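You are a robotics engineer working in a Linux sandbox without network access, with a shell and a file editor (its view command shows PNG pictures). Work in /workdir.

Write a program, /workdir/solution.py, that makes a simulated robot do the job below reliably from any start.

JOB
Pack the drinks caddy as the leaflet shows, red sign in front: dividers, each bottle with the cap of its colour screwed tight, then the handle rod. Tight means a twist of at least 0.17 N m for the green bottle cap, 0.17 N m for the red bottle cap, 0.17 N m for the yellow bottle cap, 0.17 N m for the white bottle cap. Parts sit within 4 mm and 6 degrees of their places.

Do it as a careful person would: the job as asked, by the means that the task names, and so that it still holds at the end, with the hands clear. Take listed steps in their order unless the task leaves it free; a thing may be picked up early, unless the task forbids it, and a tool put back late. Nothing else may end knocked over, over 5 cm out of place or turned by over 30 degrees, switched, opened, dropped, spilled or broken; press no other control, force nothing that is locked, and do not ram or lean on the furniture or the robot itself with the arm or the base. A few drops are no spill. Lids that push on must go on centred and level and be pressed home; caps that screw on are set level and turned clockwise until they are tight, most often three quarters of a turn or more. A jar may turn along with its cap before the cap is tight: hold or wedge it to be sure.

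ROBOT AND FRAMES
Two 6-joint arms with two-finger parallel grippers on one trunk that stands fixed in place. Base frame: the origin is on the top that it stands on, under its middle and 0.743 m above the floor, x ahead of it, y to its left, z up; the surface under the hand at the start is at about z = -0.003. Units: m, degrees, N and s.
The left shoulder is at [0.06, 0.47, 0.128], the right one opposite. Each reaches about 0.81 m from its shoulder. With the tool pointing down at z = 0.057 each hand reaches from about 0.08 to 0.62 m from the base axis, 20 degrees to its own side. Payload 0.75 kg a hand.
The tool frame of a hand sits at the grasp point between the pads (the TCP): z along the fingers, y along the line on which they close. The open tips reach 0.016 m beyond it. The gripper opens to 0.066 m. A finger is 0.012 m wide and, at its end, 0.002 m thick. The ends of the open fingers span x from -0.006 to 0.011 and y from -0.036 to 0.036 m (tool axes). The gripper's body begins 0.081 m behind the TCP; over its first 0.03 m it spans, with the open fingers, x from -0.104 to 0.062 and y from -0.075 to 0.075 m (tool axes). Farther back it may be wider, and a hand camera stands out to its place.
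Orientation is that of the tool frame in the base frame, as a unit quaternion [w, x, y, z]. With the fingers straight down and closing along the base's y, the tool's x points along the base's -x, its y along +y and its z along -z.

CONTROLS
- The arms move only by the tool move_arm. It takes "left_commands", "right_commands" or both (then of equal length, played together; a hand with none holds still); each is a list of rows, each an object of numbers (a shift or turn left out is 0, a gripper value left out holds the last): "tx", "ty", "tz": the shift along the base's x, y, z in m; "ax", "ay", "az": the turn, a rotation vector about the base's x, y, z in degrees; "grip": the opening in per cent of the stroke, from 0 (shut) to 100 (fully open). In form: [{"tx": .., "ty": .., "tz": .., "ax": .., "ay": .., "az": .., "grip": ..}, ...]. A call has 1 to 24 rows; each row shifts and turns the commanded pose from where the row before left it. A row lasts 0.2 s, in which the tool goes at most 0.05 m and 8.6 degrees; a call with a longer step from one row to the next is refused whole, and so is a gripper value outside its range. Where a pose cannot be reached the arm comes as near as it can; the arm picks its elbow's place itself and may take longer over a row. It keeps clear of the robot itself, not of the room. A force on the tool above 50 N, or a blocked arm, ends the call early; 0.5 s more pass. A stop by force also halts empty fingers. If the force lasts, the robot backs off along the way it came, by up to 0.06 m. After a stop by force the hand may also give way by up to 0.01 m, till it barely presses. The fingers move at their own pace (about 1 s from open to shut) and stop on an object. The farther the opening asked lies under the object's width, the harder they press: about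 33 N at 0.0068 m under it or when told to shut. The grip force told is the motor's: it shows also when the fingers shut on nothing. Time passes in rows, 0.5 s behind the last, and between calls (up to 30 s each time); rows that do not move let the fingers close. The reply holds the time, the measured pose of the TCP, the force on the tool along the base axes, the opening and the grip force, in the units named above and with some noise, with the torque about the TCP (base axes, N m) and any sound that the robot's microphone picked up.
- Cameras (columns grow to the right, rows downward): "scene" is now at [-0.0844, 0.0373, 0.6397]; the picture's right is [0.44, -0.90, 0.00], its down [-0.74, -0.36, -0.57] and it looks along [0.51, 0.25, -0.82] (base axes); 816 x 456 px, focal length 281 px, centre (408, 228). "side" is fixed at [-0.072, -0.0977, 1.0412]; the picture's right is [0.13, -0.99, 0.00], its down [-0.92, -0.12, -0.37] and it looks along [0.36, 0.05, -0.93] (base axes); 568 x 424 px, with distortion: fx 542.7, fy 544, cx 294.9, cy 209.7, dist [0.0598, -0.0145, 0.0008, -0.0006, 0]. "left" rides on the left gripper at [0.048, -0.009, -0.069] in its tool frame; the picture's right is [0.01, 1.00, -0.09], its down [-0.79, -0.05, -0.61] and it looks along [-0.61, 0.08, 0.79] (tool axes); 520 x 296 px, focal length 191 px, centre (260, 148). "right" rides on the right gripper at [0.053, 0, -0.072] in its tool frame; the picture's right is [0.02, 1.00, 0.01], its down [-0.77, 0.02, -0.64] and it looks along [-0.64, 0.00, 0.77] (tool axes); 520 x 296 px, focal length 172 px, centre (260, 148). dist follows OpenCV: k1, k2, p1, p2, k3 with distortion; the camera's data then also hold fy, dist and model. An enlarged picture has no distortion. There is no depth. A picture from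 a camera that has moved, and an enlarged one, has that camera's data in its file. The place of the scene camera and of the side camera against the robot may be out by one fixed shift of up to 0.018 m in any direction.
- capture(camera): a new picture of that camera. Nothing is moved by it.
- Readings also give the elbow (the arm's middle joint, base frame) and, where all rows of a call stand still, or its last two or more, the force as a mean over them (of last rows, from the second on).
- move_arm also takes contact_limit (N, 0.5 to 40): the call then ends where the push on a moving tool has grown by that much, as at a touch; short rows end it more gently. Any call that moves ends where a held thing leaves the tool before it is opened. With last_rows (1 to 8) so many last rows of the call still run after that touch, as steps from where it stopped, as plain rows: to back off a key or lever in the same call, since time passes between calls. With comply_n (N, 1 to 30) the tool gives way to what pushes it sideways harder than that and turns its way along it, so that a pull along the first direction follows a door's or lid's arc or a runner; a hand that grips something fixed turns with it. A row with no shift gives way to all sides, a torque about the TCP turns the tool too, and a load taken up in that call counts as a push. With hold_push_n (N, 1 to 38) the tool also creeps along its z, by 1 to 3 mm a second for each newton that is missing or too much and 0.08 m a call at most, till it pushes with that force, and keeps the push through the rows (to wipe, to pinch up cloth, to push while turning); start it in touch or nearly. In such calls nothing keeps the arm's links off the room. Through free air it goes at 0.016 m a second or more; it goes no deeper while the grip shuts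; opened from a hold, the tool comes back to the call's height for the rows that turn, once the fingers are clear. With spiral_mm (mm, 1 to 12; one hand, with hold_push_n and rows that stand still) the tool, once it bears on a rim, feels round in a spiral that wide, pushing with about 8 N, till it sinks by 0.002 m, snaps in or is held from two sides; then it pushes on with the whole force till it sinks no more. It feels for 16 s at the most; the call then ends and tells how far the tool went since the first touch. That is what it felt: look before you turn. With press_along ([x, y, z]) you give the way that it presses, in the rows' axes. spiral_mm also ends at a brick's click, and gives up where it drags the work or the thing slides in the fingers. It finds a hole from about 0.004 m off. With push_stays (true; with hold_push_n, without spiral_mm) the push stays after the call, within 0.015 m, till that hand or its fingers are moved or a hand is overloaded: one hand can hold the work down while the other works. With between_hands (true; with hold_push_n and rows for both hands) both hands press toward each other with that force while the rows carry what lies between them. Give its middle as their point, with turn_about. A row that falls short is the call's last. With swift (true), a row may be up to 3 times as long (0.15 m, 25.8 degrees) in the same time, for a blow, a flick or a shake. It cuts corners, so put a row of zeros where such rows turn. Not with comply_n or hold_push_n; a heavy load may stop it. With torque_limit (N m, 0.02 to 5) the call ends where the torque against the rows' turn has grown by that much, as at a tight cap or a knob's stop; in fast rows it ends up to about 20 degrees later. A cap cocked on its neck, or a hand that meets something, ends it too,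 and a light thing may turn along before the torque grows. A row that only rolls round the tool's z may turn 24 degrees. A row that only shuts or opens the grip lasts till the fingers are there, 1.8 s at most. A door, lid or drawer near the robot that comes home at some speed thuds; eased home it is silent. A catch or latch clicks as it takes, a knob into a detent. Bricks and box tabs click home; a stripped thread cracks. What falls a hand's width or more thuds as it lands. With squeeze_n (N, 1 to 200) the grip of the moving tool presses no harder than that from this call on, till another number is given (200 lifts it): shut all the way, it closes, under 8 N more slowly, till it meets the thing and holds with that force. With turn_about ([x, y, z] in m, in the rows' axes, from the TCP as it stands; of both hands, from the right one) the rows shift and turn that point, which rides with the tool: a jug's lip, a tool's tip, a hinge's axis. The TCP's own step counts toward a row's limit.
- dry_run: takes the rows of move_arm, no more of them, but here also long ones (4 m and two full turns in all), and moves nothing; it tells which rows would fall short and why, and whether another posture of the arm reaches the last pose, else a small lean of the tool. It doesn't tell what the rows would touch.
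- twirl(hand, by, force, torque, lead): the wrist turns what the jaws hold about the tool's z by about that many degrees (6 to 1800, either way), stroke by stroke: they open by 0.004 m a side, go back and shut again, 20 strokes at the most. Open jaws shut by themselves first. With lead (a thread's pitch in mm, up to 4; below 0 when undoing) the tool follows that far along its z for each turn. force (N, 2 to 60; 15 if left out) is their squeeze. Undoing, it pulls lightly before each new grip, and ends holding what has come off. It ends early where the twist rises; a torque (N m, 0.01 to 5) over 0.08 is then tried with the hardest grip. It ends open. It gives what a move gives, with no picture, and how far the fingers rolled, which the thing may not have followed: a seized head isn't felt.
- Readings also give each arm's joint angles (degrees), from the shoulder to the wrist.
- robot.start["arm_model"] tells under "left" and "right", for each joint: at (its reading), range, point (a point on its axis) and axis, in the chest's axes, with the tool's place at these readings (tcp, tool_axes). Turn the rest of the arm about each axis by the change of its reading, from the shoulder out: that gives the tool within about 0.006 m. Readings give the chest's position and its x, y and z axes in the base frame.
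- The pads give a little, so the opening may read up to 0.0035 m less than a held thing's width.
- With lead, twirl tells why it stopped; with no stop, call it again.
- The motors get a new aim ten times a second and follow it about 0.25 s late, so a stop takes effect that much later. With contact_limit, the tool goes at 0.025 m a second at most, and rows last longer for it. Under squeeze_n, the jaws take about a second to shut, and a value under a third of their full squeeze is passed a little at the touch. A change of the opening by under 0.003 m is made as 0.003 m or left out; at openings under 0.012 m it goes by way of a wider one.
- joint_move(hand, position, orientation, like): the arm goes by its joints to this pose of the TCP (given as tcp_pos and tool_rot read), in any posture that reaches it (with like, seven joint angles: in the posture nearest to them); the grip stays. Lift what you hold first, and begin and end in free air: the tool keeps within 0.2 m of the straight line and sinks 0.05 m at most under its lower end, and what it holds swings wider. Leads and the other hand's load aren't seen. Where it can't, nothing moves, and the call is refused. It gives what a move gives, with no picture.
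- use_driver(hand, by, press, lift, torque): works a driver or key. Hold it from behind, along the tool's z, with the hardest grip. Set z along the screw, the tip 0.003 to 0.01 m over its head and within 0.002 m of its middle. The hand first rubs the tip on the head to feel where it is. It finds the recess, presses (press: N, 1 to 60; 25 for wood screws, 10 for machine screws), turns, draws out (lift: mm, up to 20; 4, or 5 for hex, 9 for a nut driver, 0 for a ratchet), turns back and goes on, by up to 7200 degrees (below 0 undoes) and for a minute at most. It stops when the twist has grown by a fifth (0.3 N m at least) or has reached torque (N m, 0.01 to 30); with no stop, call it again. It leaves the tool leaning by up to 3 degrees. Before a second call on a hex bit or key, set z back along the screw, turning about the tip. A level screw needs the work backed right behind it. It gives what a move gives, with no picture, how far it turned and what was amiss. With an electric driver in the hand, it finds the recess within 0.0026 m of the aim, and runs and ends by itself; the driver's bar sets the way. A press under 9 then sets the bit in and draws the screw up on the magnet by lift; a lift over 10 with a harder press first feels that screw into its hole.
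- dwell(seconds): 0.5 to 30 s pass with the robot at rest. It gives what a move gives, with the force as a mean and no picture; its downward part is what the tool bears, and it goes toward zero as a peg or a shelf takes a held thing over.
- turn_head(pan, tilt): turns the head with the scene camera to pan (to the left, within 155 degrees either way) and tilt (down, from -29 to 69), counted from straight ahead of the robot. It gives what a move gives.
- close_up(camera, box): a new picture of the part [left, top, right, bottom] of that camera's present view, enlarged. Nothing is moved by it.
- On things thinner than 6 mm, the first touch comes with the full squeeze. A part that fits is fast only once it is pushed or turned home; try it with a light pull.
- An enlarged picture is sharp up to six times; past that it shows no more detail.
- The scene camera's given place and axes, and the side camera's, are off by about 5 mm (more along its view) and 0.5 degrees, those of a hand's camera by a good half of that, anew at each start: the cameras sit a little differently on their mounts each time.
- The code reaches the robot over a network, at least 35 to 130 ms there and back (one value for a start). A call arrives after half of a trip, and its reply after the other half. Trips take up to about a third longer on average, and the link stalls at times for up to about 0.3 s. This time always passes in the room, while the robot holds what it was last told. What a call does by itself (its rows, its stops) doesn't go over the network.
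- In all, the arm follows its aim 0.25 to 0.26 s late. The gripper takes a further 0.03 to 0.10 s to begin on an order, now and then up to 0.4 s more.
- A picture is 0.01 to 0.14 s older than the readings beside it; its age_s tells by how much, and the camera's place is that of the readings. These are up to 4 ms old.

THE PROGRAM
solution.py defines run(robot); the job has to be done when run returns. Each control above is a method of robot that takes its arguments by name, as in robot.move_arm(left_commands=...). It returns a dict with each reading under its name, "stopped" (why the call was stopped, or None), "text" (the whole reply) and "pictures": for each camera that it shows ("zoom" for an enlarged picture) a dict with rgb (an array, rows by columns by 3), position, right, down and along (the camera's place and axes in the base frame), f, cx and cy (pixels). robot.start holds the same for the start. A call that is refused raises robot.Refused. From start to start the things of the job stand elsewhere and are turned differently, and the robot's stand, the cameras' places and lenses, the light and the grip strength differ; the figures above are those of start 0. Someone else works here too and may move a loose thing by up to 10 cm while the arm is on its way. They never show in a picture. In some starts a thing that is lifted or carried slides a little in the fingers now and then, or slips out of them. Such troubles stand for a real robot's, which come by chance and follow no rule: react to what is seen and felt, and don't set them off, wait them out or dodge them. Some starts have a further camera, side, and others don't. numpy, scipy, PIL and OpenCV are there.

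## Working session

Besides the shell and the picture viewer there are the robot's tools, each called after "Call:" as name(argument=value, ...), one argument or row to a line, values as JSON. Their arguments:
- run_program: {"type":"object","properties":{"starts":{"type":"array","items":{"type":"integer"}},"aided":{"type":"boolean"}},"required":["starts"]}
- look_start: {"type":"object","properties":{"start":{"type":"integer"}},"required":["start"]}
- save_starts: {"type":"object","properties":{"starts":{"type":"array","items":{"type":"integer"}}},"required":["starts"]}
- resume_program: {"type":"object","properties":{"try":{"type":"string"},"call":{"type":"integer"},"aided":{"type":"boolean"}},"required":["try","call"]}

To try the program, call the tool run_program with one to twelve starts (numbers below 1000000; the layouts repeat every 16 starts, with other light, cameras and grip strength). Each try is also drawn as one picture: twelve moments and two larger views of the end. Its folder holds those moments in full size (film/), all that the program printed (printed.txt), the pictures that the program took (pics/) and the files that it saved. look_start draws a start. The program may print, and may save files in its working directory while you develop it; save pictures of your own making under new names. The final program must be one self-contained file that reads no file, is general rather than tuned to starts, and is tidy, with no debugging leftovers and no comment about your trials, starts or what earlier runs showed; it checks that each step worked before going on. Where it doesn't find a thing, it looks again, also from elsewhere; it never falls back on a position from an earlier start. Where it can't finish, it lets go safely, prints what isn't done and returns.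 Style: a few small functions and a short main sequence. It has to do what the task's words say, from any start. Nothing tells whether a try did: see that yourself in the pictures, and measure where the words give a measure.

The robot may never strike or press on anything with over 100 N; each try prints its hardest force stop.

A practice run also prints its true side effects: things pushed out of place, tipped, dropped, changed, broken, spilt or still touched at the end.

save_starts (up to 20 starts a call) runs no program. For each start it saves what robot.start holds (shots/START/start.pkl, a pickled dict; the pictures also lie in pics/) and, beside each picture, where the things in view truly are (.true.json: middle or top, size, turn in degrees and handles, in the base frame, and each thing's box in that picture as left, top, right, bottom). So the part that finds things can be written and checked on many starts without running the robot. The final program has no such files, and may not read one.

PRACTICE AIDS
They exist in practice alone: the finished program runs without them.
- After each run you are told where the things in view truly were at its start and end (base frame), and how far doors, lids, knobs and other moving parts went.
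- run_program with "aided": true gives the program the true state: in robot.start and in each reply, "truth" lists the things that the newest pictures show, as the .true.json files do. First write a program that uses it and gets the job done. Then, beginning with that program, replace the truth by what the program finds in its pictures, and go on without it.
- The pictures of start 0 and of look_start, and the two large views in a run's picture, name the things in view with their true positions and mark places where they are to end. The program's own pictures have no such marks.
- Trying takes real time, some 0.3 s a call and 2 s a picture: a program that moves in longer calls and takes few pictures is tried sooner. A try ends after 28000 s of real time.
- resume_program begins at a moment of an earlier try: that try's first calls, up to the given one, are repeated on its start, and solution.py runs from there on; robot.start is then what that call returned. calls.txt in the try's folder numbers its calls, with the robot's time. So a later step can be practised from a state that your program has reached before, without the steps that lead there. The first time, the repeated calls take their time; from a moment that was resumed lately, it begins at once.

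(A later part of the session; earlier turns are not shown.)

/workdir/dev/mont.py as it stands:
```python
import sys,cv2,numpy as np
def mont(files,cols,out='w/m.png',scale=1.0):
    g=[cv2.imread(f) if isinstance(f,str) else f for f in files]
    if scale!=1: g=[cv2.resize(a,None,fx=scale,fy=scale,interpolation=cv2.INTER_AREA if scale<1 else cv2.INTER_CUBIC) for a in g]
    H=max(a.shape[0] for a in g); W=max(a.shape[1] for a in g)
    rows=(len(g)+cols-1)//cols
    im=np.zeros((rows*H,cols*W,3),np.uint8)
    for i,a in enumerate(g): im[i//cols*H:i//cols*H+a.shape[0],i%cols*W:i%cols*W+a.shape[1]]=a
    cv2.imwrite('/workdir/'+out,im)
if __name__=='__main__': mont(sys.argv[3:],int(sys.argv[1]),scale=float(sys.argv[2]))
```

```bash
cd /workdir && cat src/h_job.py
```

```text
# ---------------------------------------------------------------- the job

CELLS = {"green": (-30.5, -26.3), "red": (30.5, -26.3), "yellow": (-30.5, 26.3), "white": (30.5, 26.3)}
FREE_SPOTS = ((0.3, -0.25), (0.06, 0.15))
CAP_WIDTH, CAP_LOOSE, CAP_HOME = 35.0, 115.5, 109.0
SNUG, TIGHT, UNWEDGE = 0.14, 0.32, 11
STUCK = [pose((0, 0, z * MM)) for z in range(9, 30, 5)]


def in_caddy(rig, point, yaw=0):
    return Placed(rig.caddy.at(point, rot(0, 0, yaw)), rig.caddy)


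def above(place, height, yaw=0):
    return Placed(nudged(place.seat, (0, 0, height), (0, 0, yaw)), place.carrier)


def cell(rig, bottle, yaw=0):
    return in_caddy(rig, (*CELLS[bottle.name.split()[0]], FLOOR), yaw)


def prepare(rig):
    for arm in rig.arms:
        rig.calibrate(arm)
        arm.move(raised(arm.T, 0.04))
        park(rig, arm)
    rig.aim_head(8, 56)
    survey(rig, [rig.caddy])
    gauge(rig)
    with suppress(Trouble):
        survey(rig, rig.parts.values())


def astray(caddy, distance, angle):
    shift, turn = gap(caddy.T, CADDY_SPOT)
    return bool(caddy.carrier) or norm(shift[:2]) > distance * MM or norm(turn) > angle


def turn_to_front(rig, caddy):
    """Stand the caddy where both arms reach it, with its sign to the robot. With bottles in it, it is slid."""
    if not astray(caddy, 10, 3):
        return
    spot, height = Placed(raised(CADDY_SPOT, rig.table)), 40 * (len(rig.packed()) < 4)
    grasps = [(grasp(caddy, (x, 0, HOLE_Z - 11), azimuth, 0), 0) for x in (-POST_X, POST_X) for azimuth in (-90, 90)]
    arms = sorted((arm for arm in rig.arms if not arm.load), key=lambda arm: -choose(rig, [arm], caddy, grasps, [spot], 23)[0])
    arm, _ = pick(rig, arms, caddy, grasps, [spot], 9)
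    for axes in ((0, 0, 1), (1, 1, 1)):
        arm.reach(nudged(arm.T, gap(caddy.T, raised(spot.T, height * MM))[0] * axes), 0.012)
    arm.move(holding(arm, spot, height))
    advance(rig, arm, spot, 15, -6)
    release(arm, wider=26)
    caddy.T = spot.T
    park(rig, arm)
    find_caddy(rig)
    face_sign(rig.view(caddy.bounds(60)), caddy)
    if astray(caddy, 15, 5):
        raise Trouble("the caddy does not face the front")


def insert_divider(rig, divider):
    """The long divider only just fits between the posts: it comes in at an angle and is turned there."""
    long = divider.shape is LONG
    places = [in_caddy(rig, (0, 0, FLOOR + 24 * long), yaw + 90 * (not long)) for yaw in (0, 180)]
    grasps = [(grasp(divider, (x, 0, DIVIDER_TOP - 9), azimuth, tilt), -(0.003 if long else 0.01) * abs(x) - 0.002 * abs(tilt))
              for x in (-30, -24, -18, -13, 13, 18, 24, 30) for azimuth in (0, 180) for tilt in range(-36, 37, 4)]
    arm, place = pick(rig, rig.arms, divider, grasps, places, 5)
    lift(rig, arm)
    mouth = above(place, RIB_TOP * divider.scale * MM - place.seat[2, 3])
    turns = {e: [holding(arm, above(mouth, 0, yaw * e), 40) for yaw in (45, 30, 15)] for e in (-1, 1)}
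    side = max(turns, key=lambda e: min(*clearances(rig, turns[e][0], 5, divider), *(50 * arm.slack(T) for T in turns[e])))
    bring(rig, arm, above(mouth, 0, 45 * side * long), 44)
    for yaw, short in ((30, 38), (21, 32), (12, 26), (3, 21)) if long else ():
        advance(rig, arm, above(mouth, 0, yaw * side), short)
    enter(rig, arm, mouth, (0, 0, 0.7, -0.7, 0, 1.3, -1.3, 0))
    if seat(rig, arm, place, 10, (4, 6, 8) if long else (4, 36, 40)) > 8:
        divider.aliases = STUCK
    divider.height = place.seat[2, 3] = FLOOR * divider.scale * MM
    divider.T = place.T
    if any(offset(rig, arm, divider, place) > (4, 4, 5)):
        raise Trouble(f"the {divider.name} is not down in its slots")


def stand_aside(rig, bottle, grasps, widths):
    """Stand a bottle upright on a free spot of the table."""
    spots = [Placed(pose((*spot, rig.table), rot(0, 0, yaw))) for spot in FREE_SPOTS for yaw in range(0, 360, 30)]
    arm, spot = pick(rig, rig.arms[::-1], bottle, grasps, spots, widths)
    lift(rig, arm)
    set_down(rig, arm, spot)
    bottle.T = spot.T


def insert_bottle(rig, bottle):
    """A bottle that has fallen over, or that the wrist cannot turn to fit its cell in one go, is stood aside first."""
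    places = [cell(rig, bottle, yaw) for yaw in (0, 180)]
    grasps = [(grasp(bottle, (0, 0, 122), azimuth, tilt), -0.004 * abs(tilt))
              for azimuth in range(0, 360, 15) for tilt in (-45, -30, -15, 0, 15, 30)]
    if bottle.lies() or bottle.carrier in rig.arms and bottle.carrier.opening > 32:
        stand_aside(rig, bottle, [(grasp(bottle, (0, 0, 72), azimuth, side * tilt), 0) for azimuth in range(0, 360, 90)
                                  for side in (-1, 1) for tilt in range(45, 76, 6)], (40, 50))
    if not bottle.carrier and choose(rig, [rig.right], bottle, grasps, places, 40)[0] < 0.5:
        stand_aside(rig, bottle, grasps, 26)
    arm, place = pick(rig, rig.arms[::-1], bottle, grasps, places, 26)
    recheck(rig, BOTTLE)
    lift(rig, arm)
    mouth = above(place, DIVIDER_TOP * bottle.scale * MM)
    bring(rig, arm, mouth, 30)
    enter(rig, arm, mouth)
    seat(rig, arm, place, 8)
    if any(offset(rig, arm, bottle, place) > (8, 6, 20)):
        raise Trouble(f"the {bottle.name} is not down in its cell")


def set_on(rig, cap):
    bottle = rig.parts[cap.name.replace("cap", "bottle")]
    places = [Placed(bottle.at((0, 0, CAP_LOOSE), rot(0, 0, yaw)), bottle) for yaw in range(0, 360, 15)]
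    grasps = [(grasp(cap, (0, 0, 13), azimuth, tilt), -0.006 * abs(tilt))
              for azimuth in range(0, 360, 30) for tilt in (-30, -15, 0, 15, 30)]
    arm, place = pick(rig, rig.arms, cap, grasps, places, CAP_WIDTH)
    lift(rig, arm)
    bring(rig, arm, place, 44)
    advance(rig, arm, place, 27, 15, 0)
    seat(rig, arm, place, 8)
    if any(offset(rig, arm, cap, place) > (6, 7, 90)):
        raise Trouble(f"the {cap.name} does not sit on its bottle")


def twist_grasps(bottle):
    """Grasps of a bottle by its cap, in the middle of the turn that the caddy's post leaves to the hand."""
    azimuth = -30 * np.sign(bottle.seat[0, 3] * bottle.seat[1, 3]) - heading(bottle.seat)
    return [(grasp(bottle, (0, 0, CAP_HOME + 16), azimuth + half, 0) @ pose((1.5 * MM, 0, 0)), 0) for half in (0, 180)]


def stroke(arm, cap, twists):
    """Turn a cap clockwise by 40 degrees at most, noting the twists, and let go. Returns whether it is tight.

    A twist that lasts once the fingers are open comes from something that the hand has met.
    Under a tight cap the bottle has wedged itself in its cell, and is turned back.
    """
    turned, tight, opening = 0, False, CAP_WIDTH * cap.scale + 7
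    clasp(arm, cap, CAP_WIDTH)
    while turned < 40 and not tight:
        step = min(2.5 if max(twists[-4:]) > SNUG or max(twists[-16:]) > 1.5 * SNUG else 10, 40 - turned)
        twists.append(arm.roll(step))
        turned += step
        tight = twists[-1] > TIGHT - 0.03 and np.mean([arm.roll(0) for _ in range(3)]) > TIGHT
    arm.grip(opening)
    if tight and arm.roll(0) < TIGHT / 2:
        clasp(arm, cap, CAP_WIDTH)
        if arm.roll(-UNWEDGE) > -SNUG:
            return True
        turned -= UNWEDGE
        arm.grip(opening)
    arm.roll(-turned)
    return False


@contextmanager
def braced(rig):
    """The left hand holds the caddy by a post. It comes in level, with its wrist bent up, to leave room above."""
    arm, caddy = rig.left, rig.caddy
    hold = grasp(caddy, (-POST_X - 2.5, 0, 92), 0, -80)
    gate = raised(along(caddy.T @ hold, -0.09), 0.04)
    for other in rig.arms:
        park(rig, other)
    try:
        arm.swing(gate, -55)
        reach_round(rig, [arm], caddy, [(hold, 0)], [caddy], 48)
        clasp(arm, caddy, 31)
        arm.bracing = True
        yield
    finally:
        arm.bracing = False
        release(arm)
        arm.reach(gate)
        arm.swing(lookout(rig, arm), 80)
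        park(rig, arm)


def screw_tight(rig, cap):
    """Stroke by stroke, the hand is kept upright and eased over the middle of the cell."""
    arm, bottle, twists = rig.right, cap.carrier, [0]
    with braced(rig):
        _, hold, _ = reach_round(rig, [arm], bottle, twist_grasps(bottle), [bottle], CAP_WIDTH * cap.scale + 9)
        to_middle = gap(bottle.T, cell(rig, bottle).T)[0] * (1, 1, 0)
        arm.roll(-20)
        for n in range(32):
            arm.settle(nudged(bottle.T @ hold, capped(to_middle, 0.4 * n * MM), (0, 0, 20)), 1.5)
            if stroke(arm, cap, twists):
                break
            cap.stand(max(cap.height - 0.33 * MM, CAP_HOME * cap.scale * MM))
        else:
            raise Trouble(f"the {cap.name} does not get tight")
        release(arm, wider=12)
        bottle.T, cap.seat[:2, 3] = nudged(bottle.T, to_middle), 0
        behold(rig, arm, bottle, 35)


def straighten(rig, bottle):
    """Lift a bottle just off the floor to the middle of its cell. If it lands aside, the next aim makes up for that."""
    arm, place, aim = rig.right, cell(rig, bottle, 180 * round(heading(bottle.seat) / 180)), np.zeros(2)
    for n, tolerance in enumerate((2, 2.2, 2.5, 2.8, 3.2)):
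        if all(offset(rig, arm, bottle, place) < (tolerance, 6, 1.5 * tolerance)):
            return
        aim += capped(0.5 * (place.seat - bottle.seat)[:2, 3], 1.5 * MM * bool(n))
        pick(rig, [arm], bottle, twist_grasps(bottle), [bottle], CAP_WIDTH, 12)
        try:
            align(rig, arm, Placed(nudged(place.seat, (*aim, (arm.origin.seat - place.seat)[2, 3] + 3 * MM)), rig.caddy))
        finally:
            release(arm, rig.caddy, 12)
    raise Trouble(f"the {bottle.name} stands askew")


def rod_grasps(rod, x):
    return [(grasp(rod, (x, 0, 1), 0, tilt), -0.01 * abs(tilt + 10)) for tilt in range(-30, 21, 10)]


def ring_mouth(rig, x):
    return in_caddy(rig, (x - 4.5 - ROD_END, 0, HOLE_Z))


def hang_in_ring(rig, rod):
    """Feed the rod through the left ring till it balances there."""
    mouth, place, grasps = ring_mouth(rig, -POST_X), in_caddy(rig, (-POST_X, 0, HOLE_Z)), rod_grasps(rod, -24)
    if not rod.carrier:
        roll = np.degrees(np.arcsin(rod.T[2, 1]))
        rod.T = max((rod.T @ pose(R=rot(-roll, 0, 0) @ rot(0, 0, yaw)) for yaw in (0, 180)),
                    key=lambda T: sum(ease(rig, rig.left, T @ hold, 28, rod) for hold, _ in grasps))
    arm, _ = pick(rig, [rig.left], rod, grasps, [place], 14)
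    lift(rig, arm)
    bring(rig, arm, mouth, 40)
    try:
        enter(rig, arm, mouth)
        if not all(goes_in(rig, arm, place, short) for short in (62, 42, 21, 0)):
            raise Trouble("the rod sticks in its ring")
    except Trouble:
        withdraw(arm, mouth, 30)
        raise
    release(arm, rig.caddy)


def insert_rod(rig, rod):
    """Once the rod hangs in one ring, it is taken between the posts and fed through the other."""
    if rod.carrier is not rig.caddy:
        hang_in_ring(rig, rod)
    mouth, place = ring_mouth(rig, POST_X), in_caddy(rig, (0, 0, HOLE_Z - 1))
    arm, _ = pick(rig, rig.arms, rod, rod_grasps(rod, 33), [place], 14)
    try:
        advance(rig, arm, mouth, 28)
        enter(rig, arm, mouth)
        align(rig, arm, place)
    finally:
        release(arm, rig.caddy)
    if offset(rig, arm, rod, place)[0] > 2.5:
        raise Trouble("the rod is not centred")


STEPS = [(turn_to_front, "caddy"), (insert_divider, "long divider"), (insert_divider, "short divider"),
         *((step, f"{colour} {kind}") for step, kind in ((insert_bottle, "bottle"), (set_on, "cap"),
                                                         (screw_tight, "cap"), (straighten, "bottle")) for colour in CELLS),
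         (insert_rod, "rod")]


def recover(rig):
    """Draw the hands back, with what they still hold, and find the caddy again."""
    for arm in rig.arms:
        if arm.load and arm.opening < 1:
            arm.load.known = False
            release(arm)
        if arm.load:
            arm.reach(raised(arm.T, 0.02))
        elif not arm.wide_open():
            release(arm, wider=6)
            park(rig, arm)
    if rig.caddy.known and not rig.caddy.carrier:
        find_caddy(rig)


def attempt(rig, step, part, tries=5):
    rig.behind = CELLS.get(part.name.split()[0], (0, 0))[1] > 0 and step is not screw_tight
    for rig.retries in range(tries):
        try:
            if rig.retries:
                recover(rig)
            survey(rig, [rig.caddy, part])
            if astray(rig.caddy, 25, 10) and rig.rod.carrier is not rig.caddy:
                turn_to_front(rig, rig.caddy)
            return step(rig, part)
        except (Trouble, rig.robot.Refused) as trouble:
            print(f"Trouble: {trouble}.")
    raise Trouble(f"giving up on the {part.name}")


def clear_hands(rig):
    """Put back what is still held, and take both hands aside."""
    for arm in rig.arms:
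        with suppress(Trouble, rig.robot.Refused):
            if arm.load:
                set_down(rig, arm, arm.origin)
            elif not arm.wide_open():
                release(arm, wider=6)
            park(rig, arm)


def run(robot):
    rig, steps = Rig(robot), list(STEPS)
    try:
        prepare(rig)
        while steps:
            step, name = steps[0]
            attempt(rig, step, rig.parts[name])
            del steps[0]
    except (Trouble, robot.Refused) as trouble:
        print(f"Stopped: {trouble}. Not done:", ", ".join(f"{step.__name__.replace('_', ' ')} ({name})" for step, name in steps))
    clear_hands(rig)
```

```bash
cd /workdir && cat dev/hook.py dev/e10.py dev/e14.py dev/lib.py dev/mock.py dev/s.sh dev/b.sh dev/ed.py; ls dev runs | head -150
```

```text
# ---- development only
import pickle, time, os
np.set_printoptions(precision=2, suppress=True, linewidth=170)
_n = [0]
def show(tag, view, bodies, others=()):
    k = 1.5 if view.size[0] < 600 else 1.0
    im = cv2.resize(view.rgb[:, :, ::-1].copy(), None, fx=k, fy=k, interpolation=cv2.INTER_CUBIC)
    for n, b in enumerate(bodies):
        for p in view.project(b.world(b.shape.points[view.edges(b, [*bodies, *others])])):
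            cv2.circle(im, tuple(np.int32(((p + 0.5) * k - 0.5) * 16)), 11, [(255, 0, 0), (0, 255, 0), (255, 0, 255), (255, 255, 0)][n % 4], -1, cv2.LINE_AA, 4)
    _n[0] += 1
    cv2.putText(im, f'{_n[0]} {tag}', (5, 18), 0, 0.6, (0, 255, 255), 2)
    cv2.imwrite(f'v{_n[0]:03d}_{tag}.jpg', im, [cv2.IMWRITE_JPEG_QUALITY, 88])
def G(A, B):
    s, t = gap(A, B); return f'{s*1000} {t}'
def TR(rig): return {t['name']: t for t in rig.state.get('truth', [])}
NAMES = {'caddy': ('drinks caddy', CADDY), 'long divider': ('long pale divider', LONG), 'short divider': ('short dark divider', SHORT), 'rod': ('handle rod', ROD),
         **{f'{c} cap': (f'{c} bottle cap', CAP) for c in ('green', 'red', 'yellow', 'white')},
         **{f'{c} bottle': (f'{n} bottle', BOTTLE) for c, n in (('green', 'cane juice'), ('red', 'rose drink'), ('yellow', 'turmeric drink'), ('white', 'coconut milk'))}}
def true_bodies(truth, s=None):
    T = {t['name']: t for t in truth}; out = {}
    s = s or T['drinks caddy']['size'][2] / 0.1953
    for n, (tn, sh) in NAMES.items():
        if tn in T:
            t = T[tn]; z = t['centre'][2] if n == 'rod' else t['foot_top_z'][0]
            out[n] = Body(n, sh, pose((*t['centre'][:2], z), rot(0, 0, t['yaw'])), s)
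    return out
def rel(rig, b):
    """estimated and true pose of b in the caddy frame (mm, yaw)"""
    T = TR(rig); c = rig.caddy
    e = np.r_[apply(inv(c.T), b.world(b.shape.middle)) * 1000, wrap(heading(b.T) - heading(c.T), 180)]
    t, tc = T.get(NAMES[b.name][0]), T.get('drinks caddy')
    if not t or not tc: return f'est {e}'
    C = pose((*tc['centre'][:2], tc['foot_top_z'][0]), rot(0, 0, tc['yaw']))
    return f"est {e} true {np.r_[apply(inv(C), t['centre']) * 1000, wrap(t['yaw'] - tc['yaw'], 180)]} tilt {t['tilt']}"
def trace_calls():
    g = globals()
    logf = open('log.txt', 'w'); import builtins
    g['say'] = builtins.print
    g['print'] = lambda *a, **k: builtins.print(*a, file=logf, flush=True)
    _locate = g['locate']
    def locate(rig, view, wanted, least):
        t0 = time.time(); T0 = wanted[0].T; was = wanted[0].known; r = _locate(rig, view, wanted, least)
        print('RELOCATE' if was else 'locate', [(p.name, p.known) for p in wanted], r, G(T0, wanted[0].T) if was else '', f'{time.time() - t0:.0f}s'); return r
    _resolve = g['resolve']
    def resolve(views, body, others):
        T0 = body.T; _resolve(views, body, others)
        if norm(gap(T0, body.T)[0]) > 0.003 or norm(gap(T0, body.T)[1]) > 5: print('ALIAS', body.name, G(T0, body.T))
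    g['resolve'] = resolve
    _travel = g['travel']
    def travel(*a):
        t0 = time.process_time(); _travel(*a)
        if time.process_time() - t0 > 8: print(f'SLOW travel {time.process_time() - t0:.0f}')
    g['travel'] = travel
    _settle = Arm.settle
    def settle(self, goal, within):
        n = self.rig.n; m = np.round(np.r_[self.miss(goal)], 1); _settle(self, goal, within)
        if self.rig.n > n: print(f'settle {self.rig.n - n}', np.round(self.miss(goal)[0], 1), *(['from', m] if within > 1 else []))
    Arm.settle = settle
    g['locate'] = locate
    _find = g['find_missing']
    def find_missing(rig, view, least):
        _find(rig, view, least); show('find', view, rig.known())
    g['find_missing'] = find_missing
    _view = Rig.view
    def view(self, points, arm=None):
        v = _view(self, points, arm); self.recent = (getattr(self, 'recent', []) + [v])[-2:]; return v
    Rig.view = view
    _call = Rig.call
    def call(self, control, **k):
        self.n = getattr(self, 'n', 0) + 1
        try: r = _call(self, control, **k)
        except Trouble as t: print(f'   #{self.n} STOP'); raise
        if control == 'close_up': self.shots = getattr(self, 'shots', [])[-3:] + [{**r['pictures']['zoom'], 'rgb': cv2.imencode('.png', np.asarray(r['pictures']['zoom']['rgb'], np.uint8))[1]}]
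        if r.get('stopped'): print(f'   #{self.n} STOP', r['stopped'])
        for l in r.get('text', '').splitlines():
            if 'sound' in l or 'heard' in l: print(f'   #{self.n} SOUND', l[:100])
        was = self.__dict__.setdefault('was', {}); now = {t['name']: t for t in r.get('truth') or []}
        for name, (tn, _) in NAMES.items():
            if tn in now:
                v = np.r_[np.array(now[tn]['centre']) * 1000, now[tn]['yaw'] * ('cap' not in name), now[tn]['tilt']]
                held = any(self.parts[name].rides(a) for a in self.arms); d = v - was.get(name, v); d[3] = wrap(d[3])
                moved = norm(d[:3]) > 3.5 or abs(d[3]) > (15 if 'bottle' in name else 2.5) or abs(d[4]) > 2.5
                if moved and not held and (not self.parts[name].carrier or abs(d[4]) > 5): print(f'   #{self.n} MOVED {name}', ' '.join(f'{x:.0f}' for x in d))
                if name == 'caddy': self.just = 'caddy' * bool(moved)
                if moved or held or name not in was or (self.parts[name].carrier and self.__dict__.get('just')): was[name] = v
        return r
    Rig.call = call
    _look = g['look']
    def look(rig, arm, target, *a, **k):
        T0 = arm.T; t0 = time.time(); rig.recent = []; rig.shots = []; before = snapshot(rig)
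        s = _look(rig, arm, target, *a, **k)
        if RECORD: pickle.dump(dict(before=before, after=snapshot(rig), shots=rig.shots, args=(arm.name, target.name, a, k), truth=rig.state.get('truth'), share=s['all']), open(f'k{_n[0] + len(rig.recent):03d}.pkl', 'wb'))
        for v in rig.recent: show(target.name.replace(' ', '_'), v, rig.known())
        print(f'#{rig.n} v{_n[0]} look {arm.name} {target.name} {s[target]:.2f}' + (f' ALL{s["all"]:.2f}' if s['all'] < 0.58 else ''), f'load {s[arm.load]:.2f} {rel(rig, arm.load)}' if arm.load else '', 'corr', G(T0, arm.T), f'{time.time() - t0:.0f}s')
        return s
    g['look'] = look
    _fc = g['find_caddy']
    def find_caddy(rig):
        T0 = rig.caddy.T
        try: _fc(rig)
        finally:
            show('head', rig.recent[-1], rig.known()); t = TR(rig).get('drinks caddy')
            print(f'#{rig.n} v{_n[0]} caddy', rig.caddy.T[:3, 3] * 1000, f'{heading(rig.caddy.T):.1f}', 'moved', G(T0, rig.caddy.T), t and (t['centre'], t['yaw']))
    g['find_caddy'] = find_caddy
    _choose = g['choose']
    def choose(rig, arms, part, *a):
        t0 = time.time(); r = _choose(rig, arms, part, *a)
        if r[1]: print(f'choose {part.name} {r[0]:.2f} {r[1].name} at', apply(r[2], PINCH) * 1000, 'z', r[2][:3, 2], 'x', (r[3].T @ r[2])[:3, 0], f'{time.time() - t0:.1f}s')
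        return r
    g['choose'] = choose
    _move = Arm.move
    def move(self, goal, *a, **k):
        far = norm(gap(self.T, goal)[0]) > 0.008
        _move(self, goal, *a, **k)
        if far and VERBOSE: print(f'   #{self.rig.n} move {self.name}', goal[:3, 3] * 1000, 'left', G(self.T, goal), 'F', self.rig.state[self.name + '_ft_force'])
    Arm.move = move
    _roll = Arm.roll
    def roll(self, a):
        m = _roll(self, a)
        if m > 0.12 or m < -0.12: print(f'   roll {a} {m:.2f}')
        return m
    Arm.roll = roll
    _clasp = g['clasp']
    def clasp(arm, part, width):
        try: _clasp(arm, part, width)
        finally:
            if not part.carrier or part.shape is not CAP or abs(arm.opening / part.scale - 34) > 1.5: print(f'grip {arm.opening / part.scale:.1f}')
    g['clasp'] = clasp
    _feed = Arm.feed
    def feed(self, goal, *a, **k):
        self.steps = []
        r = _feed(self, goal, *a, **k)
        print(f'   #{self.rig.n} feed', r, ' | '.join(self.steps), 'turn', self.miss(goal)[1]); self.steps = None
        return r
    Arm.feed = feed
    _shift = Arm.shift
    def shift(self, *a, **k):
        _shift(self, *a, **k)
        if getattr(self, 'steps', None) is not None:
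            import inspect
            g = inspect.currentframe().f_back.f_locals['goal']; m = self.miss(g)[0]; w = inspect.currentframe().f_back.f_locals['way']
            self.steps.append(f'{m[0]:.1f},{m[1]:.1f},{m[2]:.1f} F{-self.reading("ft_force") @ w:.1f}')
    Arm.shift = shift
VERBOSE = False; RECORD = True

import zlib, base64, traceback
def snapshot(rig):
    st = {k: v for k, v in rig.state.items() if k not in ('pictures', 'truth', 'text')}
    st['pictures'] = {k: {**p, 'rgb': np.zeros_like(p['rgb'])} for k, p in rig.state['pictures'].items()}
    d = dict(state=st, n=rig.n, more=(rig.table, rig.clarity, getattr(rig, 'behind', 0), {k: (p.height, p.aliases) for k, p in rig.parts.items()}), head=rig.head.T, arms=[(a.error, a.camera.seat, a.seen, a.load and a.load.name) for a in rig.arms],
             parts={k: (p.seat, p.scale, p.known, p.carrier and p.carrier.name) for k, p in rig.parts.items()})
    return base64.b64encode(zlib.compress(pickle.dumps(d))).decode()
def checkpoint(rig, tag):
    open(f'cp_{tag}.txt', 'w').write(snapshot(rig))
    print('CHECKPOINT', tag, rig.n, 'time', rig.state['time_s'])
def restore(robot, text):
    d = pickle.loads(zlib.decompress(base64.b64decode(text)))
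    class Rb: start = d['state']
    rig = Rig(Rb); rig.robot = robot; rig.head.T = d['head']; rig.n = d['n']
    who = {**rig.parts, 'left': rig.left, 'right': rig.right, None: None}
    for a, (e, c, s, l) in zip(rig.arms, d['arms']):
        a.error, a.camera.seat, a.seen, a.load = e, c, s, who[l]; a.update()
    for k, (seat, scale, known, carrier) in d['parts'].items():
        p = rig.parts[k]; p.seat, p.scale, p.known, p.carrier = seat, scale, known, who[carrier]
    if 'more' in d:
        rig.table, rig.clarity, rig.behind, m = d['more']
        for k, p in rig.parts.items(): p.height, p.aliases = m[k]
    else:
        rig.table = rig.caddy.T[2, 3] * (not rig.caddy.carrier)
        for p in rig.parts.values():
            if p.carrier in rig.parts.values() and p.shape is not ROD: p.aliases, p.height = (), p.seat[2, 3] if p.shape is CAP else FLOOR * p.scale * MM
    return rig
def guarded(f):
    def run(robot):
        try: f(robot)
        except Exception:
            print(traceback.format_exc()); say(traceback.format_exc()[-300:])
    return run
trace_calls()
_attempt = attempt
def attempt(rig, step, part, *a):
    t0 = time.time(); _attempt(rig, step, part, *a)
    print('DONE', rel(rig, part), f'{time.time() - t0:.0f}s'); checkpoint(rig, f'{STEPS.index((step, part.name)) + 1}')
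_clear = clear_hands
def clear_hands(rig):
    _clear(rig); show('end', rig.view(rig.caddy.bounds(40)), [])
_run = run
@guarded
def run(robot):
    if 'CP' not in globals(): return _run(robot)
    rig = restore(robot, CP)
    for step, name in STEPS[FROM:]: attempt(rig, step, rig.parts[name])
    clear_hands(rig)
trace_calls()
@guarded
def run(robot):
    rig = restore(robot, CP); arm = rig.right; cap = rig.parts['green cap']; bottle = cap.carrier
    rig.state.update({k: v for k, v in robot.start.items() if k != 'pictures'})
    for a in rig.arms: a.update()
    def tell(tag):
        T = TR(rig)
        print(tag, 'tcp', apply(inv(rig.caddy.T), arm.T[:3, 3]) * 1000, 'z', arm.T[:3, 2], 'x', (inv(rig.caddy.T) @ arm.T)[:3, 0], 'F', arm.reading('ft_force'), 'M', arm.reading('moment'), f'{arm.opening:.1f}', 'LF', rig.left.reading('ft_force'))
        print('      ', rel(rig, cap).split('true')[-1], rel(rig, bottle).split('true')[-1], 'room', clearances(rig, arm.T, arm.opening, ignore=bottle).min().round(1))
    tell('start')
    v = rig.view(cap.bounds(40)); show('head', v, [])
    v = rig.view(cap.bounds(40), rig.left); show('left', v, [])
    v = rig.view(cap.bounds(60), arm); show('right', v, [])
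    tell('seen')
    arm.grip(40); tell('open')
    arm.roll(-10); tell('back')
    for k in range(3):
        arm.grip(0); tell('shut')
        for i in range(4):
            m = arm.roll(10); tell('roll')
            if m > 0.35: break
        arm.grip(40); tell('open'); arm.roll(-10 * (i + 1)); tell('back')
import glob,pickle,sys,os
src=''.join(open(f).read() for f in sorted(glob.glob('/workdir/src/*.py')))+open('/workdir/dev/hook.py').read()
exec(compile(src,'solution','exec'))
def overlay(view,bodies,others=(),k=1.0,tag=''):
    im = cv2.resize(view.rgb[:, :, ::-1].copy(), None, fx=k, fy=k, interpolation=cv2.INTER_CUBIC)
    for n, b in enumerate(bodies):
        for p in view.project(b.world(b.shape.points[view.edges(b, [*bodies, *others])])):
            cv2.circle(im, tuple(np.int32(((p + 0.5) * k - 0.5) * 16)), 10, [(255, 0, 0), (0, 255, 0), (255, 0, 255), (255, 255, 0)][n % 4], -1, cv2.LINE_AA, 4)
    cv2.putText(im, tag, (5, 18), 0, 0.6, (0, 255, 255), 2)
    return im
sys.path.insert(0,'/workdir/dev')
from mont import mont
import json
def fake(n, canonical=True):
    class Rb: start=pickle.load(open(f'/workdir/shots/{n}/start.pkl','rb'))
    rig=Rig(Rb); truth={}
    for f in glob.glob(f'/workdir/shots/{n}/pics/*.true.json'):
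        d=json.load(open(f)); d=d if isinstance(d,list) else d['things']
        truth.update({t['name']:t for t in d})
    for k,b in true_bodies(truth.values()).items():
        p=rig.parts[k]; p.T,p.scale,p.known=b.T,b.scale,True
    if canonical: rig.caddy.T=raised(CADDY_SPOT,rig.caddy.T[2,3])
    for a in rig.arms: a.seat=pose((0.2,0.36*a.side,0.27),rot(0,0,-75*a.side)@DOWN)
    return rig
def replay(f, which='before'):
    d=pickle.load(open(f,'rb')); shots=[{**s,'rgb':cv2.imdecode(s['rgb'],1)} for s in d['shots']]
    class Rb:
        def close_up(self,**k): return {'stopped':None,'pictures':{'zoom':shots[-1 if k['camera']==d['args'][0] else 0]}}
    rig=restore(Rb(), d[which]); rig.state['truth']=d['truth'] or []
    arm=getattr(rig,d['args'][0]); other=[a for a in rig.arms if a is not arm][0]
    views=[View(s,a.camera,[x.hand() for x in rig.arms]) for s,a in zip(shots[::-1],(arm,other))]
    return rig,arm,rig.parts[d['args'][1]],views,d
"""python3 dev/mock.py layouts... : runs solution.py on an ideal robot with blank pictures (smoke test, reach, clearance)."""
import sys,os,pickle,glob,json,runpy,numpy as np,builtins
from scipy.spatial.transform import Rotation as Ro

def go(n):
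    os.makedirs(f'/workdir/w/mock/{n}',exist_ok=True); os.chdir(f'/workdir/w/mock/{n}')
    g={'__name__':'s'}; src=open('/workdir/solution.py').read()
    exec(compile(src,'/workdir/solution.py','exec'),g)
    if 'true_bodies' not in g: exec(open('/workdir/dev/hook.py').read(),g)
    g['RECORD']=False; g['show']=lambda *a,**k:None
    st=pickle.load(open(f'/workdir/shots/{n}/start.pkl','rb')); truth={}
    for f in glob.glob(f'/workdir/shots/{n}/pics/*.true.json'):
        d=json.load(open(f)); d=d if isinstance(d,list) else d['things']; truth.update({t['name']:t for t in d})
    TB=g['true_bodies'](truth.values()); rigs=[]; count={'fit':0,'search':0}; worst={}
    init=g['Rig'].__init__
    def ini(self,*a): init(self,*a); rigs.append(self)
    g['Rig'].__init__=ini
    _fit,_search=g['fit'],g['search']
    def fit(views,bodies,free,*a,**k):
        count['fit']+=1
        if count['fit']%25==1: _fit(views,bodies,free,*a,**k)
        return {b:0.8 for b in [*bodies,'all']}
    def search(thing,*a,**k):
        count['search']+=1
        if count['search']%25==1: T=thing.T; _search(thing,*a,**k); thing.T=T
        return np.zeros(6)
    g['fit'],g['search']=fit,search
    g['colour_error']=lambda *a:0.0
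    def find_missing(rig,view,least):
        for k,p in rig.parts.items():
            if not p.known and k in TB: p.carrier=None; p.T,p.scale,p.known=TB[k].T,TB[k].scale,True
    g['find_missing']=find_missing; g['face_sign']=lambda *a:None
    class Robot:
        start=st
        class Refused(Exception): pass
        def __init__(s): s.n=0
        def reply(s,**k):
            s.n+=1; return {**{a:b for a,b in rigs[-1].state.items() if a!='pictures'},'stopped':None,'text':'','pictures':{},**k}
        def move_arm(s,**k):
            rig=rigs[-1]; out={}
            for arm in rig.arms:
                h=arm.name; rows=k.get(h+'_commands')
                if not rows: continue
                assert len(rows)<=24
                p=np.array(rig.state[h+'_tcp_pos'],float); R=Ro.from_quat(np.roll(rig.state[h+'_tool_rot'],-1)); w=rig.state[h+'_grip_width']
                for r in rows:
                    d=np.array([r['tx'],r['ty'],r['tz']]); t=np.array([r['ax'],r['ay'],r['az']])
                    roll=np.linalg.norm(np.cross(t,R.as_matrix()[:,2]))<0.3
                    assert np.linalg.norm(d)<=0.05 and np.linalg.norm(t)<=(24 if roll else 8.6),r
                    p=p+d; R=Ro.from_rotvec(t,degrees=True)*R; T=g['nudged'](g['pose'](p,R.as_matrix()),*arm.error)
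                    if 'grip' in r:
                        assert 0<=r['grip']<=100; w=r['grip']*0.00066
                        if w<0.002 and rig.known():
                            P=g['apply'](T,g['PINCH']); near=min(rig.known(),key=lambda b:b.shape.distance(b.local(P[None]))-5*(b.shape is g['CAP']))
                            w={'caddy':9 if T[2,2]<-.5 else 31,'divider':5,'bottle':26,'cap':35,'rod':14}[near.name.split()[-1]]*near.scale*.001-.001 if near.shape.distance(near.local(P[None]))<3 else 0
                    sl=arm.slack(T)
                    if sl<0.05 and s.n>8: worst[h,'slack']=min(worst.get((h,'slack'),(9,)),(round(float(sl),2),s.n,str(np.round(arm.joints(T),2)),str(np.round(T[:3,3],2))))
                    hand=g['Body']('',g['hand_shape'](round(w*1000)),T)
                    for b in rig.known():
                        if b.rides(arm) or b.shape.distance(b.local(g['apply'](T,g['PINCH'])[None]))<12: continue
                        dd=hand.distance(b)
                        if arm.load and np.linalg.norm(d)>0.0125:
                            dl=arm.load.distance(b)
                            if dl<12: key=('LOAD',arm.load.name,b.name); worst[key]=min(worst.get(key,(99,)),(round(float(dl),1),s.n))
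                        if dd<3.5: key=(h,arm.load and arm.load.name,b.name); worst[key]=min(worst.get(key,(9,)),(round(float(dd),1),s.n))
                out.update({h+'_tcp_pos':list(p),h+'_tool_rot':list(np.roll(R.as_quat(),1)),h+'_grip_width':w,h+'_ft_force':[0,0,1.0],**({h+'_grasp_force':30*(rows[-1]['grip']==0)} if 'grip' in rows[-1] else {}),h+'_moment':[0,0,0.4*(s.n%40>30)*(w<0.037)*(rows[-1]['az']<=0)]})
            if 'torque_limit' in k and s.n%7==0: out['stopped']='torque'
            return s.reply(**out)
        def joint_move(s,hand,position,orientation,like): return s.reply(**{hand+'_tcp_pos':position,hand+'_tool_rot':orientation,hand+'_joint angles':like})
        def turn_head(s,**k): return s.reply()
        def dwell(s,**k): return s.reply()
        def pic(s,c): p=st['pictures'][c]; return {**p,'rgb':np.full_like(p['rgb'],90)}
        def capture(s,camera): return s.reply(pictures={camera:s.pic(camera)})
        def close_up(s,camera,box): return s.reply(pictures={'zoom':s.pic(camera)})
    r=Robot(); g['run'](r); builtins.print(n,'calls',r.n,{k:v for k,v in worst.items() if k!=('right',None,'caddy') or v[0]<-1},[l[:80] for l in open('log.txt') if l.startswith(('Trou','Stop','Trace'))][:2])
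for n in sys.argv[1:]: go(int(n))
#!/bin/bash
# s.sh RUN : troubles and calls per step
for d in /workdir/runs/$1_start*; do echo -n "== ${d##*_}: "; grep -nE "^(Trouble|Stopped|Trace|CHECKPOINT|SLOW)|SOUND" $d/log.txt | cut -c1-75 | sed -E 's/CHECKPOINT ([0-9]+) ([0-9]+).*/[\1]\2/; s/Trouble: (the )?//' | tr '\n' ' '; echo; done
#!/bin/bash
# b.sh run_dir [from] [to] : compact log
python3 /workdir/dev/brief.py /workdir/runs/$1/log.txt "${@:2}" | sed 's/v[0-9]*:\.[0-9]*\(\/\.[0-9]*\)\?\(![-0-9,]*t[0-9]*\)\? //g; s/r[0-9.-]*:-\?\.[0-9]* //g; s/ALL0\.5[0-9] //g; s/<settle [^>]*> //g; s/ch[lr][01]\.[0-9]* //g; s/<#\([0-9]*\) v[0-9]* caddy [^>]*> /<#\1 fc> /g; s/DONE est \[[^]]*\] true/DONE/; s/ tilt 0 / /' | cut -c1-${W:-700}
def sub(f, a, b, n=1):
    f='/workdir/'+f; s=open(f).read(); assert a in s, (f,a); open(f,'w').write(s.replace(a,b) if n==0 else s.replace(a,b,n))
def cut(f, a, b, new):
    f='/workdir/'+f; s=open(f).read(); i=s.index(a); j=s.index(b,i) if b else len(s); open(f,'w').write(s[:i]+new+s[j:])
A,B,C,D,E,F,G,H=['src/'+n+'.py' for n in 'a_geometry b_shapes c_vision d_arm e_finding f_planning g_handling h_job'.split()]
dev:
b.sh
base.py
brief.py
build.sh
dbg.py
e1.py
e10.py
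e11.py
e12.py
e13.py
e14.py
e2.py
e3.py
e4.py
e5.py
e6.py
e7.py
e8.py
e9.py
ed.py
hook.py
lib.py
mock.py
models.py
mont.py
s.sh
t1.py
t10.py
t11.py
t12.py
t13.py
t14.py
t15.py
t16.py
t17.py
t18.py
t19.py
t2.py
t20.py
t21.py
t22.py
t23.py
t24.py
t25.py
t26.py
t27.py
t28.py
t29.py
t3.py
t30.py
t31.py
t32.py
t33.py
t4.py
t5.py
t6.py
t7.py
t8.py
t9.py
tw.py
vis.py

runs:
002_start1
004_start1
005_start1
006_start9
007_start5
008_start5
009_start16
009_start17
009_start18
009_start19
009_start20
009_start21
009_start22
009_start23
010_start24
010_start25
010_start26
010_start27
010_start28
010_start29
010_start30
010_start31
011_start0
011_start1
011_start6
011_start9
012_start0
012_start1
012_start6
012_start9
013_start0
014_start1
015_start0
015_start3
016_start3
017_start3
018_start0
018_start1
018_start2
018_start3
019_start0
019_start2
019_start3
019_start4
020_start0
020_start2
020_start3
020_start4
021_start0
021_start2
021_start3
021_start5
022_start2
023_start2
024_start0
024_start2
024_start4
025_start4
026_start4
027_start4
028_start4
029_start4
030_start4
031_start0
031_start1
031_start2
031_start3
032_start0
032_start1
032_start2
032_start3
033_start3
034_start4
034_start5
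034_start6
034_start7
035_start5
036_start10
036_start11
036_start8
036_start9
037_start12
037_start13
037_start14
037_start15
```

```bash
cd /workdir && ls runs/037_start15 | head -20; ls runs/037_start15/pics | tail -30; grep -n "" runs/037_start15/log.txt | sed -n '/#39[0-9]/,$p' | cut -c1-220 | head -60; sed -n 405,440p runs/037_start15/calls.txt | cut -c1-160
```

```text
calls.txt
cp_1.txt
cp_2.txt
cp_3.txt
cp_4.txt
cp_5.txt
cp_6.txt
film
film.png
k002.pkl
k003.pkl
k004.pkl
k005.pkl
k007.pkl
k009.pkl
k011.pkl
k012.pkl
k014.pkl
k016.pkl
k018.pkl
516_zoom.json
516_zoom.png
519_zoom.json
519_zoom.png
520_zoom.json
520_zoom.png
522_zoom.json
522_zoom.png
523_zoom.json
523_zoom.png
525_zoom.json
525_zoom.png
526_zoom.json
526_zoom.png
530_zoom.json
530_zoom.png
531_zoom.json
531_zoom.png
533_zoom.json
533_zoom.png
535_zoom.json
535_zoom.png
536_zoom.json
536_zoom.png
539_zoom.json
539_zoom.png
540_zoom.json
540_zoom.png
543_zoom.json
543_zoom.png
143:#396 v105 look right white bottle 0.52  corr [ 5.77 -2.66 -5.06] [ 1.15  0.77 -0.98] 1s
144:choose white bottle 1.15 right at [  0.     0.   125.03] z [ 0.25 -0.07 -0.97] x [-0.25 -0.93  0.25] 0.3s
145:#398 v106 look right white bottle 0.47 ALL0.57  corr [-3.07  0.67  0.67] [-0.59 -0.33 -0.47] 1s
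146:   #404 feed True 8.0,1.7,-25.0 F0.1 | 5.3,-1.1,-22.6 F3.0 | 4.2,-0.2,-16.3 F2.1 | 2.7,0.4,-11.1 F2.9 | 1.8,-0.2,-4.6 F2.5 | -0.2,0.2,0.9 F3.4 turn [ 0.15  0.21 -0.34]
147:grip 25.8
148:   #407 STOP
149:Trouble: stopped in row 2 (right hand): the held thing left the tool; the commanded pose is now the measured one.
150:   #408 MOVED white bottle 6 -101 -70 -45 98
151:#417 v107 caddy [182.81 -36.59  -9.98] -90.0 moved [-0.49 -0.46  0.18] [0.08 0.02 0.08] ([0.18, -0.033, 0.091], -90.0)
152:locate [('white bottle', False)] False  2s
153:#420 v109 look right caddy 0.69  corr [-0.68 -0.06  3.5 ] [ 0.41 -0.86  1.6 ] 1s
154:locate [('white bottle', False)] False  1s
155:#424 v111 look left caddy 0.51 ALL0.56  corr [ 6.57  9.67 -4.65] [-0.85  1.16 -0.93] 1s
156:locate [('white bottle', False)] False  1s
157:locate [('white bottle', False)] False  2s
158:#429 v114 look right caddy 0.67  corr [-0.16 -0.46  0.29] [ 0.01 -0.01 -0.06] 1s
159:locate [('white bottle', False)] False  2s
160:#433 v116 look left caddy 0.51 ALL0.55  corr [-0.37  0.69 -0.35] [-0.08  0.27 -0.05] 1s
161:locate [('white bottle', False)] False  1s
162:Trouble: cannot find: white bottle.
163:#436 v118 caddy [182.74 -36.52  -9.84] -90.0 moved [-0.07  0.07  0.15] [0.03 0.01 0.02] ([0.18, -0.033, 0.091], -90.0)
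164:locate [('white bottle', False)] False  2s
165:#439 v120 look right caddy 0.68  corr [-0.14 -0.27 -0.01] [ 0.23 -0.06  0.01] 1s
166:locate [('white bottle', False)] False  1s
167:#443 v122 look left caddy 0.51 ALL0.56  corr [ 0.86  4.73 -7.04] [-1.37  0.25  0.04] 1s
168:locate [('white bottle', False)] False  1s
169:locate [('white bottle', False)] False  2s
170:#448 v125 look right caddy 0.68  corr [ 0.03 -0.01  0.01] [-0.13 -0.04 -0.1 ] 1s
171:locate [('white bottle', True)] True  1s
172:choose white bottle -0.28 right at [  0.     0.   125.03] z [ 0.68 -0.18 -0.71] x [-0.18 -0.68 -0.71] 0.1s
173:choose white bottle 0.00 right at [  0.     0.   125.03] z [ 0.61 -0.35 -0.71] x [-0.61  0.35 -0.71] 0.1s
174:#453 v127 look right white bottle 0.05 ALL0.26  corr [ 6.91 -2.96  1.36] [-1.51 -0.08  0.26] 1s
175:Trouble: the white bottle is not as expected.
176:#460 v128 caddy [182.69 -36.49  -9.7 ] -90.0 moved [-0.05  0.03  0.13] [0.01 0.   0.02] ([0.18, -0.033, 0.091], -90.0)
177:locate [('white bottle', False)] False  2s
178:#463 v130 look right caddy 0.69  corr [-0.13  0.11  0.14] [0.1  0.16 0.03] 1s
179:locate [('white bottle', False)] False  1s
180:#467 v132 look left caddy 0.50 ALL0.56  corr [-0.37  2.46 -3.13] [-0.45 -0.09  0.01] 2s
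181:locate [('white bottle', False)] False  1s
182:locate [('white bottle', False)] False  2s
183:#472 v135 look right caddy 0.68  corr [-0.06 -0.28 -0.05] [-0.04 -0.03 -0.03] 1s
184:locate [('white bottle', False)] False  1s
185:#476 v137 look left caddy 0.48 ALL0.56  corr [-0.05 -0.   -0.29] [ 0.1   0.05 -0.03] 1s
186:locate [('white bottle', False)] False  1s
187:Trouble: cannot find: white bottle.
188:#479 v139 caddy [182.64 -36.48  -9.59] -90.0 moved [-0.04  0.01  0.11] [ 0.01 -0.    0.  ] ([0.18, -0.033, 0.091], -90.0)
189:locate [('white bottle', False)] False  1s
190:#482 v141 look right caddy 0.69  corr [ 0.53  0.9  -0.27] [-0.15  0.04  0.14] 1s
191:locate [('white bottle', False)] False  1s
192:#486 v143 look left caddy 0.50 ALL0.56  corr [ 0.01  1.23 -0.98] [-0.51  0.04 -0.02] 1s
193:locate [('white bottle', False)] False  1s
194:locate [('white bottle', False)] False  2s
195:#491 v146 look right caddy 0.67  corr [-0.14 -0.25  0.07] [ 0.12 -0.11 -0.1 ] 1s
196:locate [('white bottle', False)] False  1s
197:#495 v148 look left caddy 0.47 ALL0.55  corr [0.34 0.14 0.14] [0.12 0.01 0.02] 1s
198:locate [('white bottle', False)] False  1s
199:Trouble: cannot find: white bottle.
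200:Stopped: giving up on the white bottle. Not done: insert bottle (white bottle), set on (green cap), set on (red cap), set on (yellow cap), set on (white cap), screw tight (green cap), screw tight (red cap), screw tig
405 406.2 s move_arm
406 407.6 s move_arm
407 409.3 s move_arm
408 410.3 s move_arm
409 411.6 s move_arm
410 412.6 s move_arm
411 413.6 s move_arm
412 414.9 s move_arm
413 418.3 s move_arm
414 419.2 s move_arm
415 420.6 s move_arm
416 420.6 s close_up
417 420.9 s close_up
418 421.2 s close_up
419 425.5 s move_arm
420 425.5 s close_up
421 425.9 s close_up
422 429.7 s move_arm
423 431.5 s move_arm
424 431.5 s close_up
425 432.4 s close_up
426 435.4 s move_arm
427 435.5 s close_up
428 440.0 s move_arm
429 440.1 s close_up
430 440.4 s close_up
431 444.4 s move_arm
432 446.1 s move_arm
433 446.2 s close_up
434 447.1 s close_up
435 450.2 s move_arm
436 450.2 s close_up
437 450.6 s close_up
438 454.8 s move_arm
439 454.8 s close_up
440 455.2 s close_up
```

```bash
cd /workdir && ls runs/037_start15/v10[6-9]* runs/037_start15/v11[0-2]*; python3 dev/mont.py 2 0.8 runs/037_start15/v108* runs/037_start15/v110* $(ls runs/036_start9/v*find* | sed -n 2,3p); ls runs/036_start9/v*find* | head -5; ls runs/037_start15/pics | grep png | tr '\n' ' ' | tail -c 1400; cat runs/037_start15/pics/543_zoom.json
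```

```text
runs/037_start15/v106_white_bottle.jpg
runs/037_start15/v107_head.jpg
runs/037_start15/v108_find.jpg
runs/037_start15/v109_caddy.jpg
runs/037_start15/v110_find.jpg
runs/037_start15/v111_caddy.jpg
runs/037_start15/v112_find.jpg
runs/036_start9/v001_find.jpg
runs/036_start9/v132_find.jpg
runs/036_start9/v134_find.jpg
runs/036_start9/v136_find.jpg
runs/036_start9/v137_find.jpg
zoom.png 199_zoom.png 207_zoom.png 208_zoom.png 212_zoom.png 213_zoom.png 223_zoom.png 226_zoom.png 234_zoom.png 244_zoom.png 245_zoom.png 251_zoom.png 252_zoom.png 256_zoom.png 257_zoom.png 259_zoom.png 260_zoom.png 267_zoom.png 268_zoom.png 281_zoom.png 282_zoom.png 287_zoom.png 288_zoom.png 294_zoom.png 296_zoom.png 305_zoom.png 314_zoom.png 315_zoom.png 320_zoom.png 321_zoom.png 325_zoom.png 326_zoom.png 331_zoom.png 332_zoom.png 336_zoom.png 337_zoom.png 340_zoom.png 341_zoom.png 353_zoom.png 354_zoom.png 358_zoom.png 359_zoom.png 365_zoom.png 367_zoom.png 375_zoom.png 380_zoom.png 381_zoom.png 385_zoom.png 386_zoom.png 390_zoom.png 391_zoom.png 396_zoom.png 397_zoom.png 399_zoom.png 400_zoom.png 408_zoom.png 409_zoom.png 421_zoom.png 422_zoom.png 426_zoom.png 427_zoom.png 434_zoom.png 437_zoom.png 456_zoom.png 457_zoom.png 458_zoom.png 460_zoom.png 461_zoom.png 464_zoom.png 465_zoom.png 467_zoom.png 469_zoom.png 470_zoom.png 474_zoom.png 475_zoom.png 477_zoom.png 478_zoom.png 480_zoom.png 481_zoom.png 484_zoom.png 485_zoom.png 487_zoom.png 490_zoom.png 491_zoom.png 495_zoom.png 502_zoom.png 503_zoom.png 505_zoom.png 506_zoom.png 510_zoom.png 511_zoom.png 513_zoom.png 515_zoom.png 516_zoom.png 519_zoom.png 520_zoom.png 522_zoom.png 523_zoom.png 525_zoom.png 526_zoom.png 530_zoom.png 531_zoom.png 533_zoom.png 535_zoom.png 536_zoom.png 539_zoom.png 540_zoom.png 543_zoom.png {"position":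 [-0.0777, 0.0116, 0.6385], "right": [0.1392, -0.9903, 0.0], "down": [-0.8207, -0.1154, -0.5596], "along": [0.5541, 0.0779, -0.8288], "f": 808.7, "cx": 302.9, "cy": 116.5, "age_s": 0.038}
```

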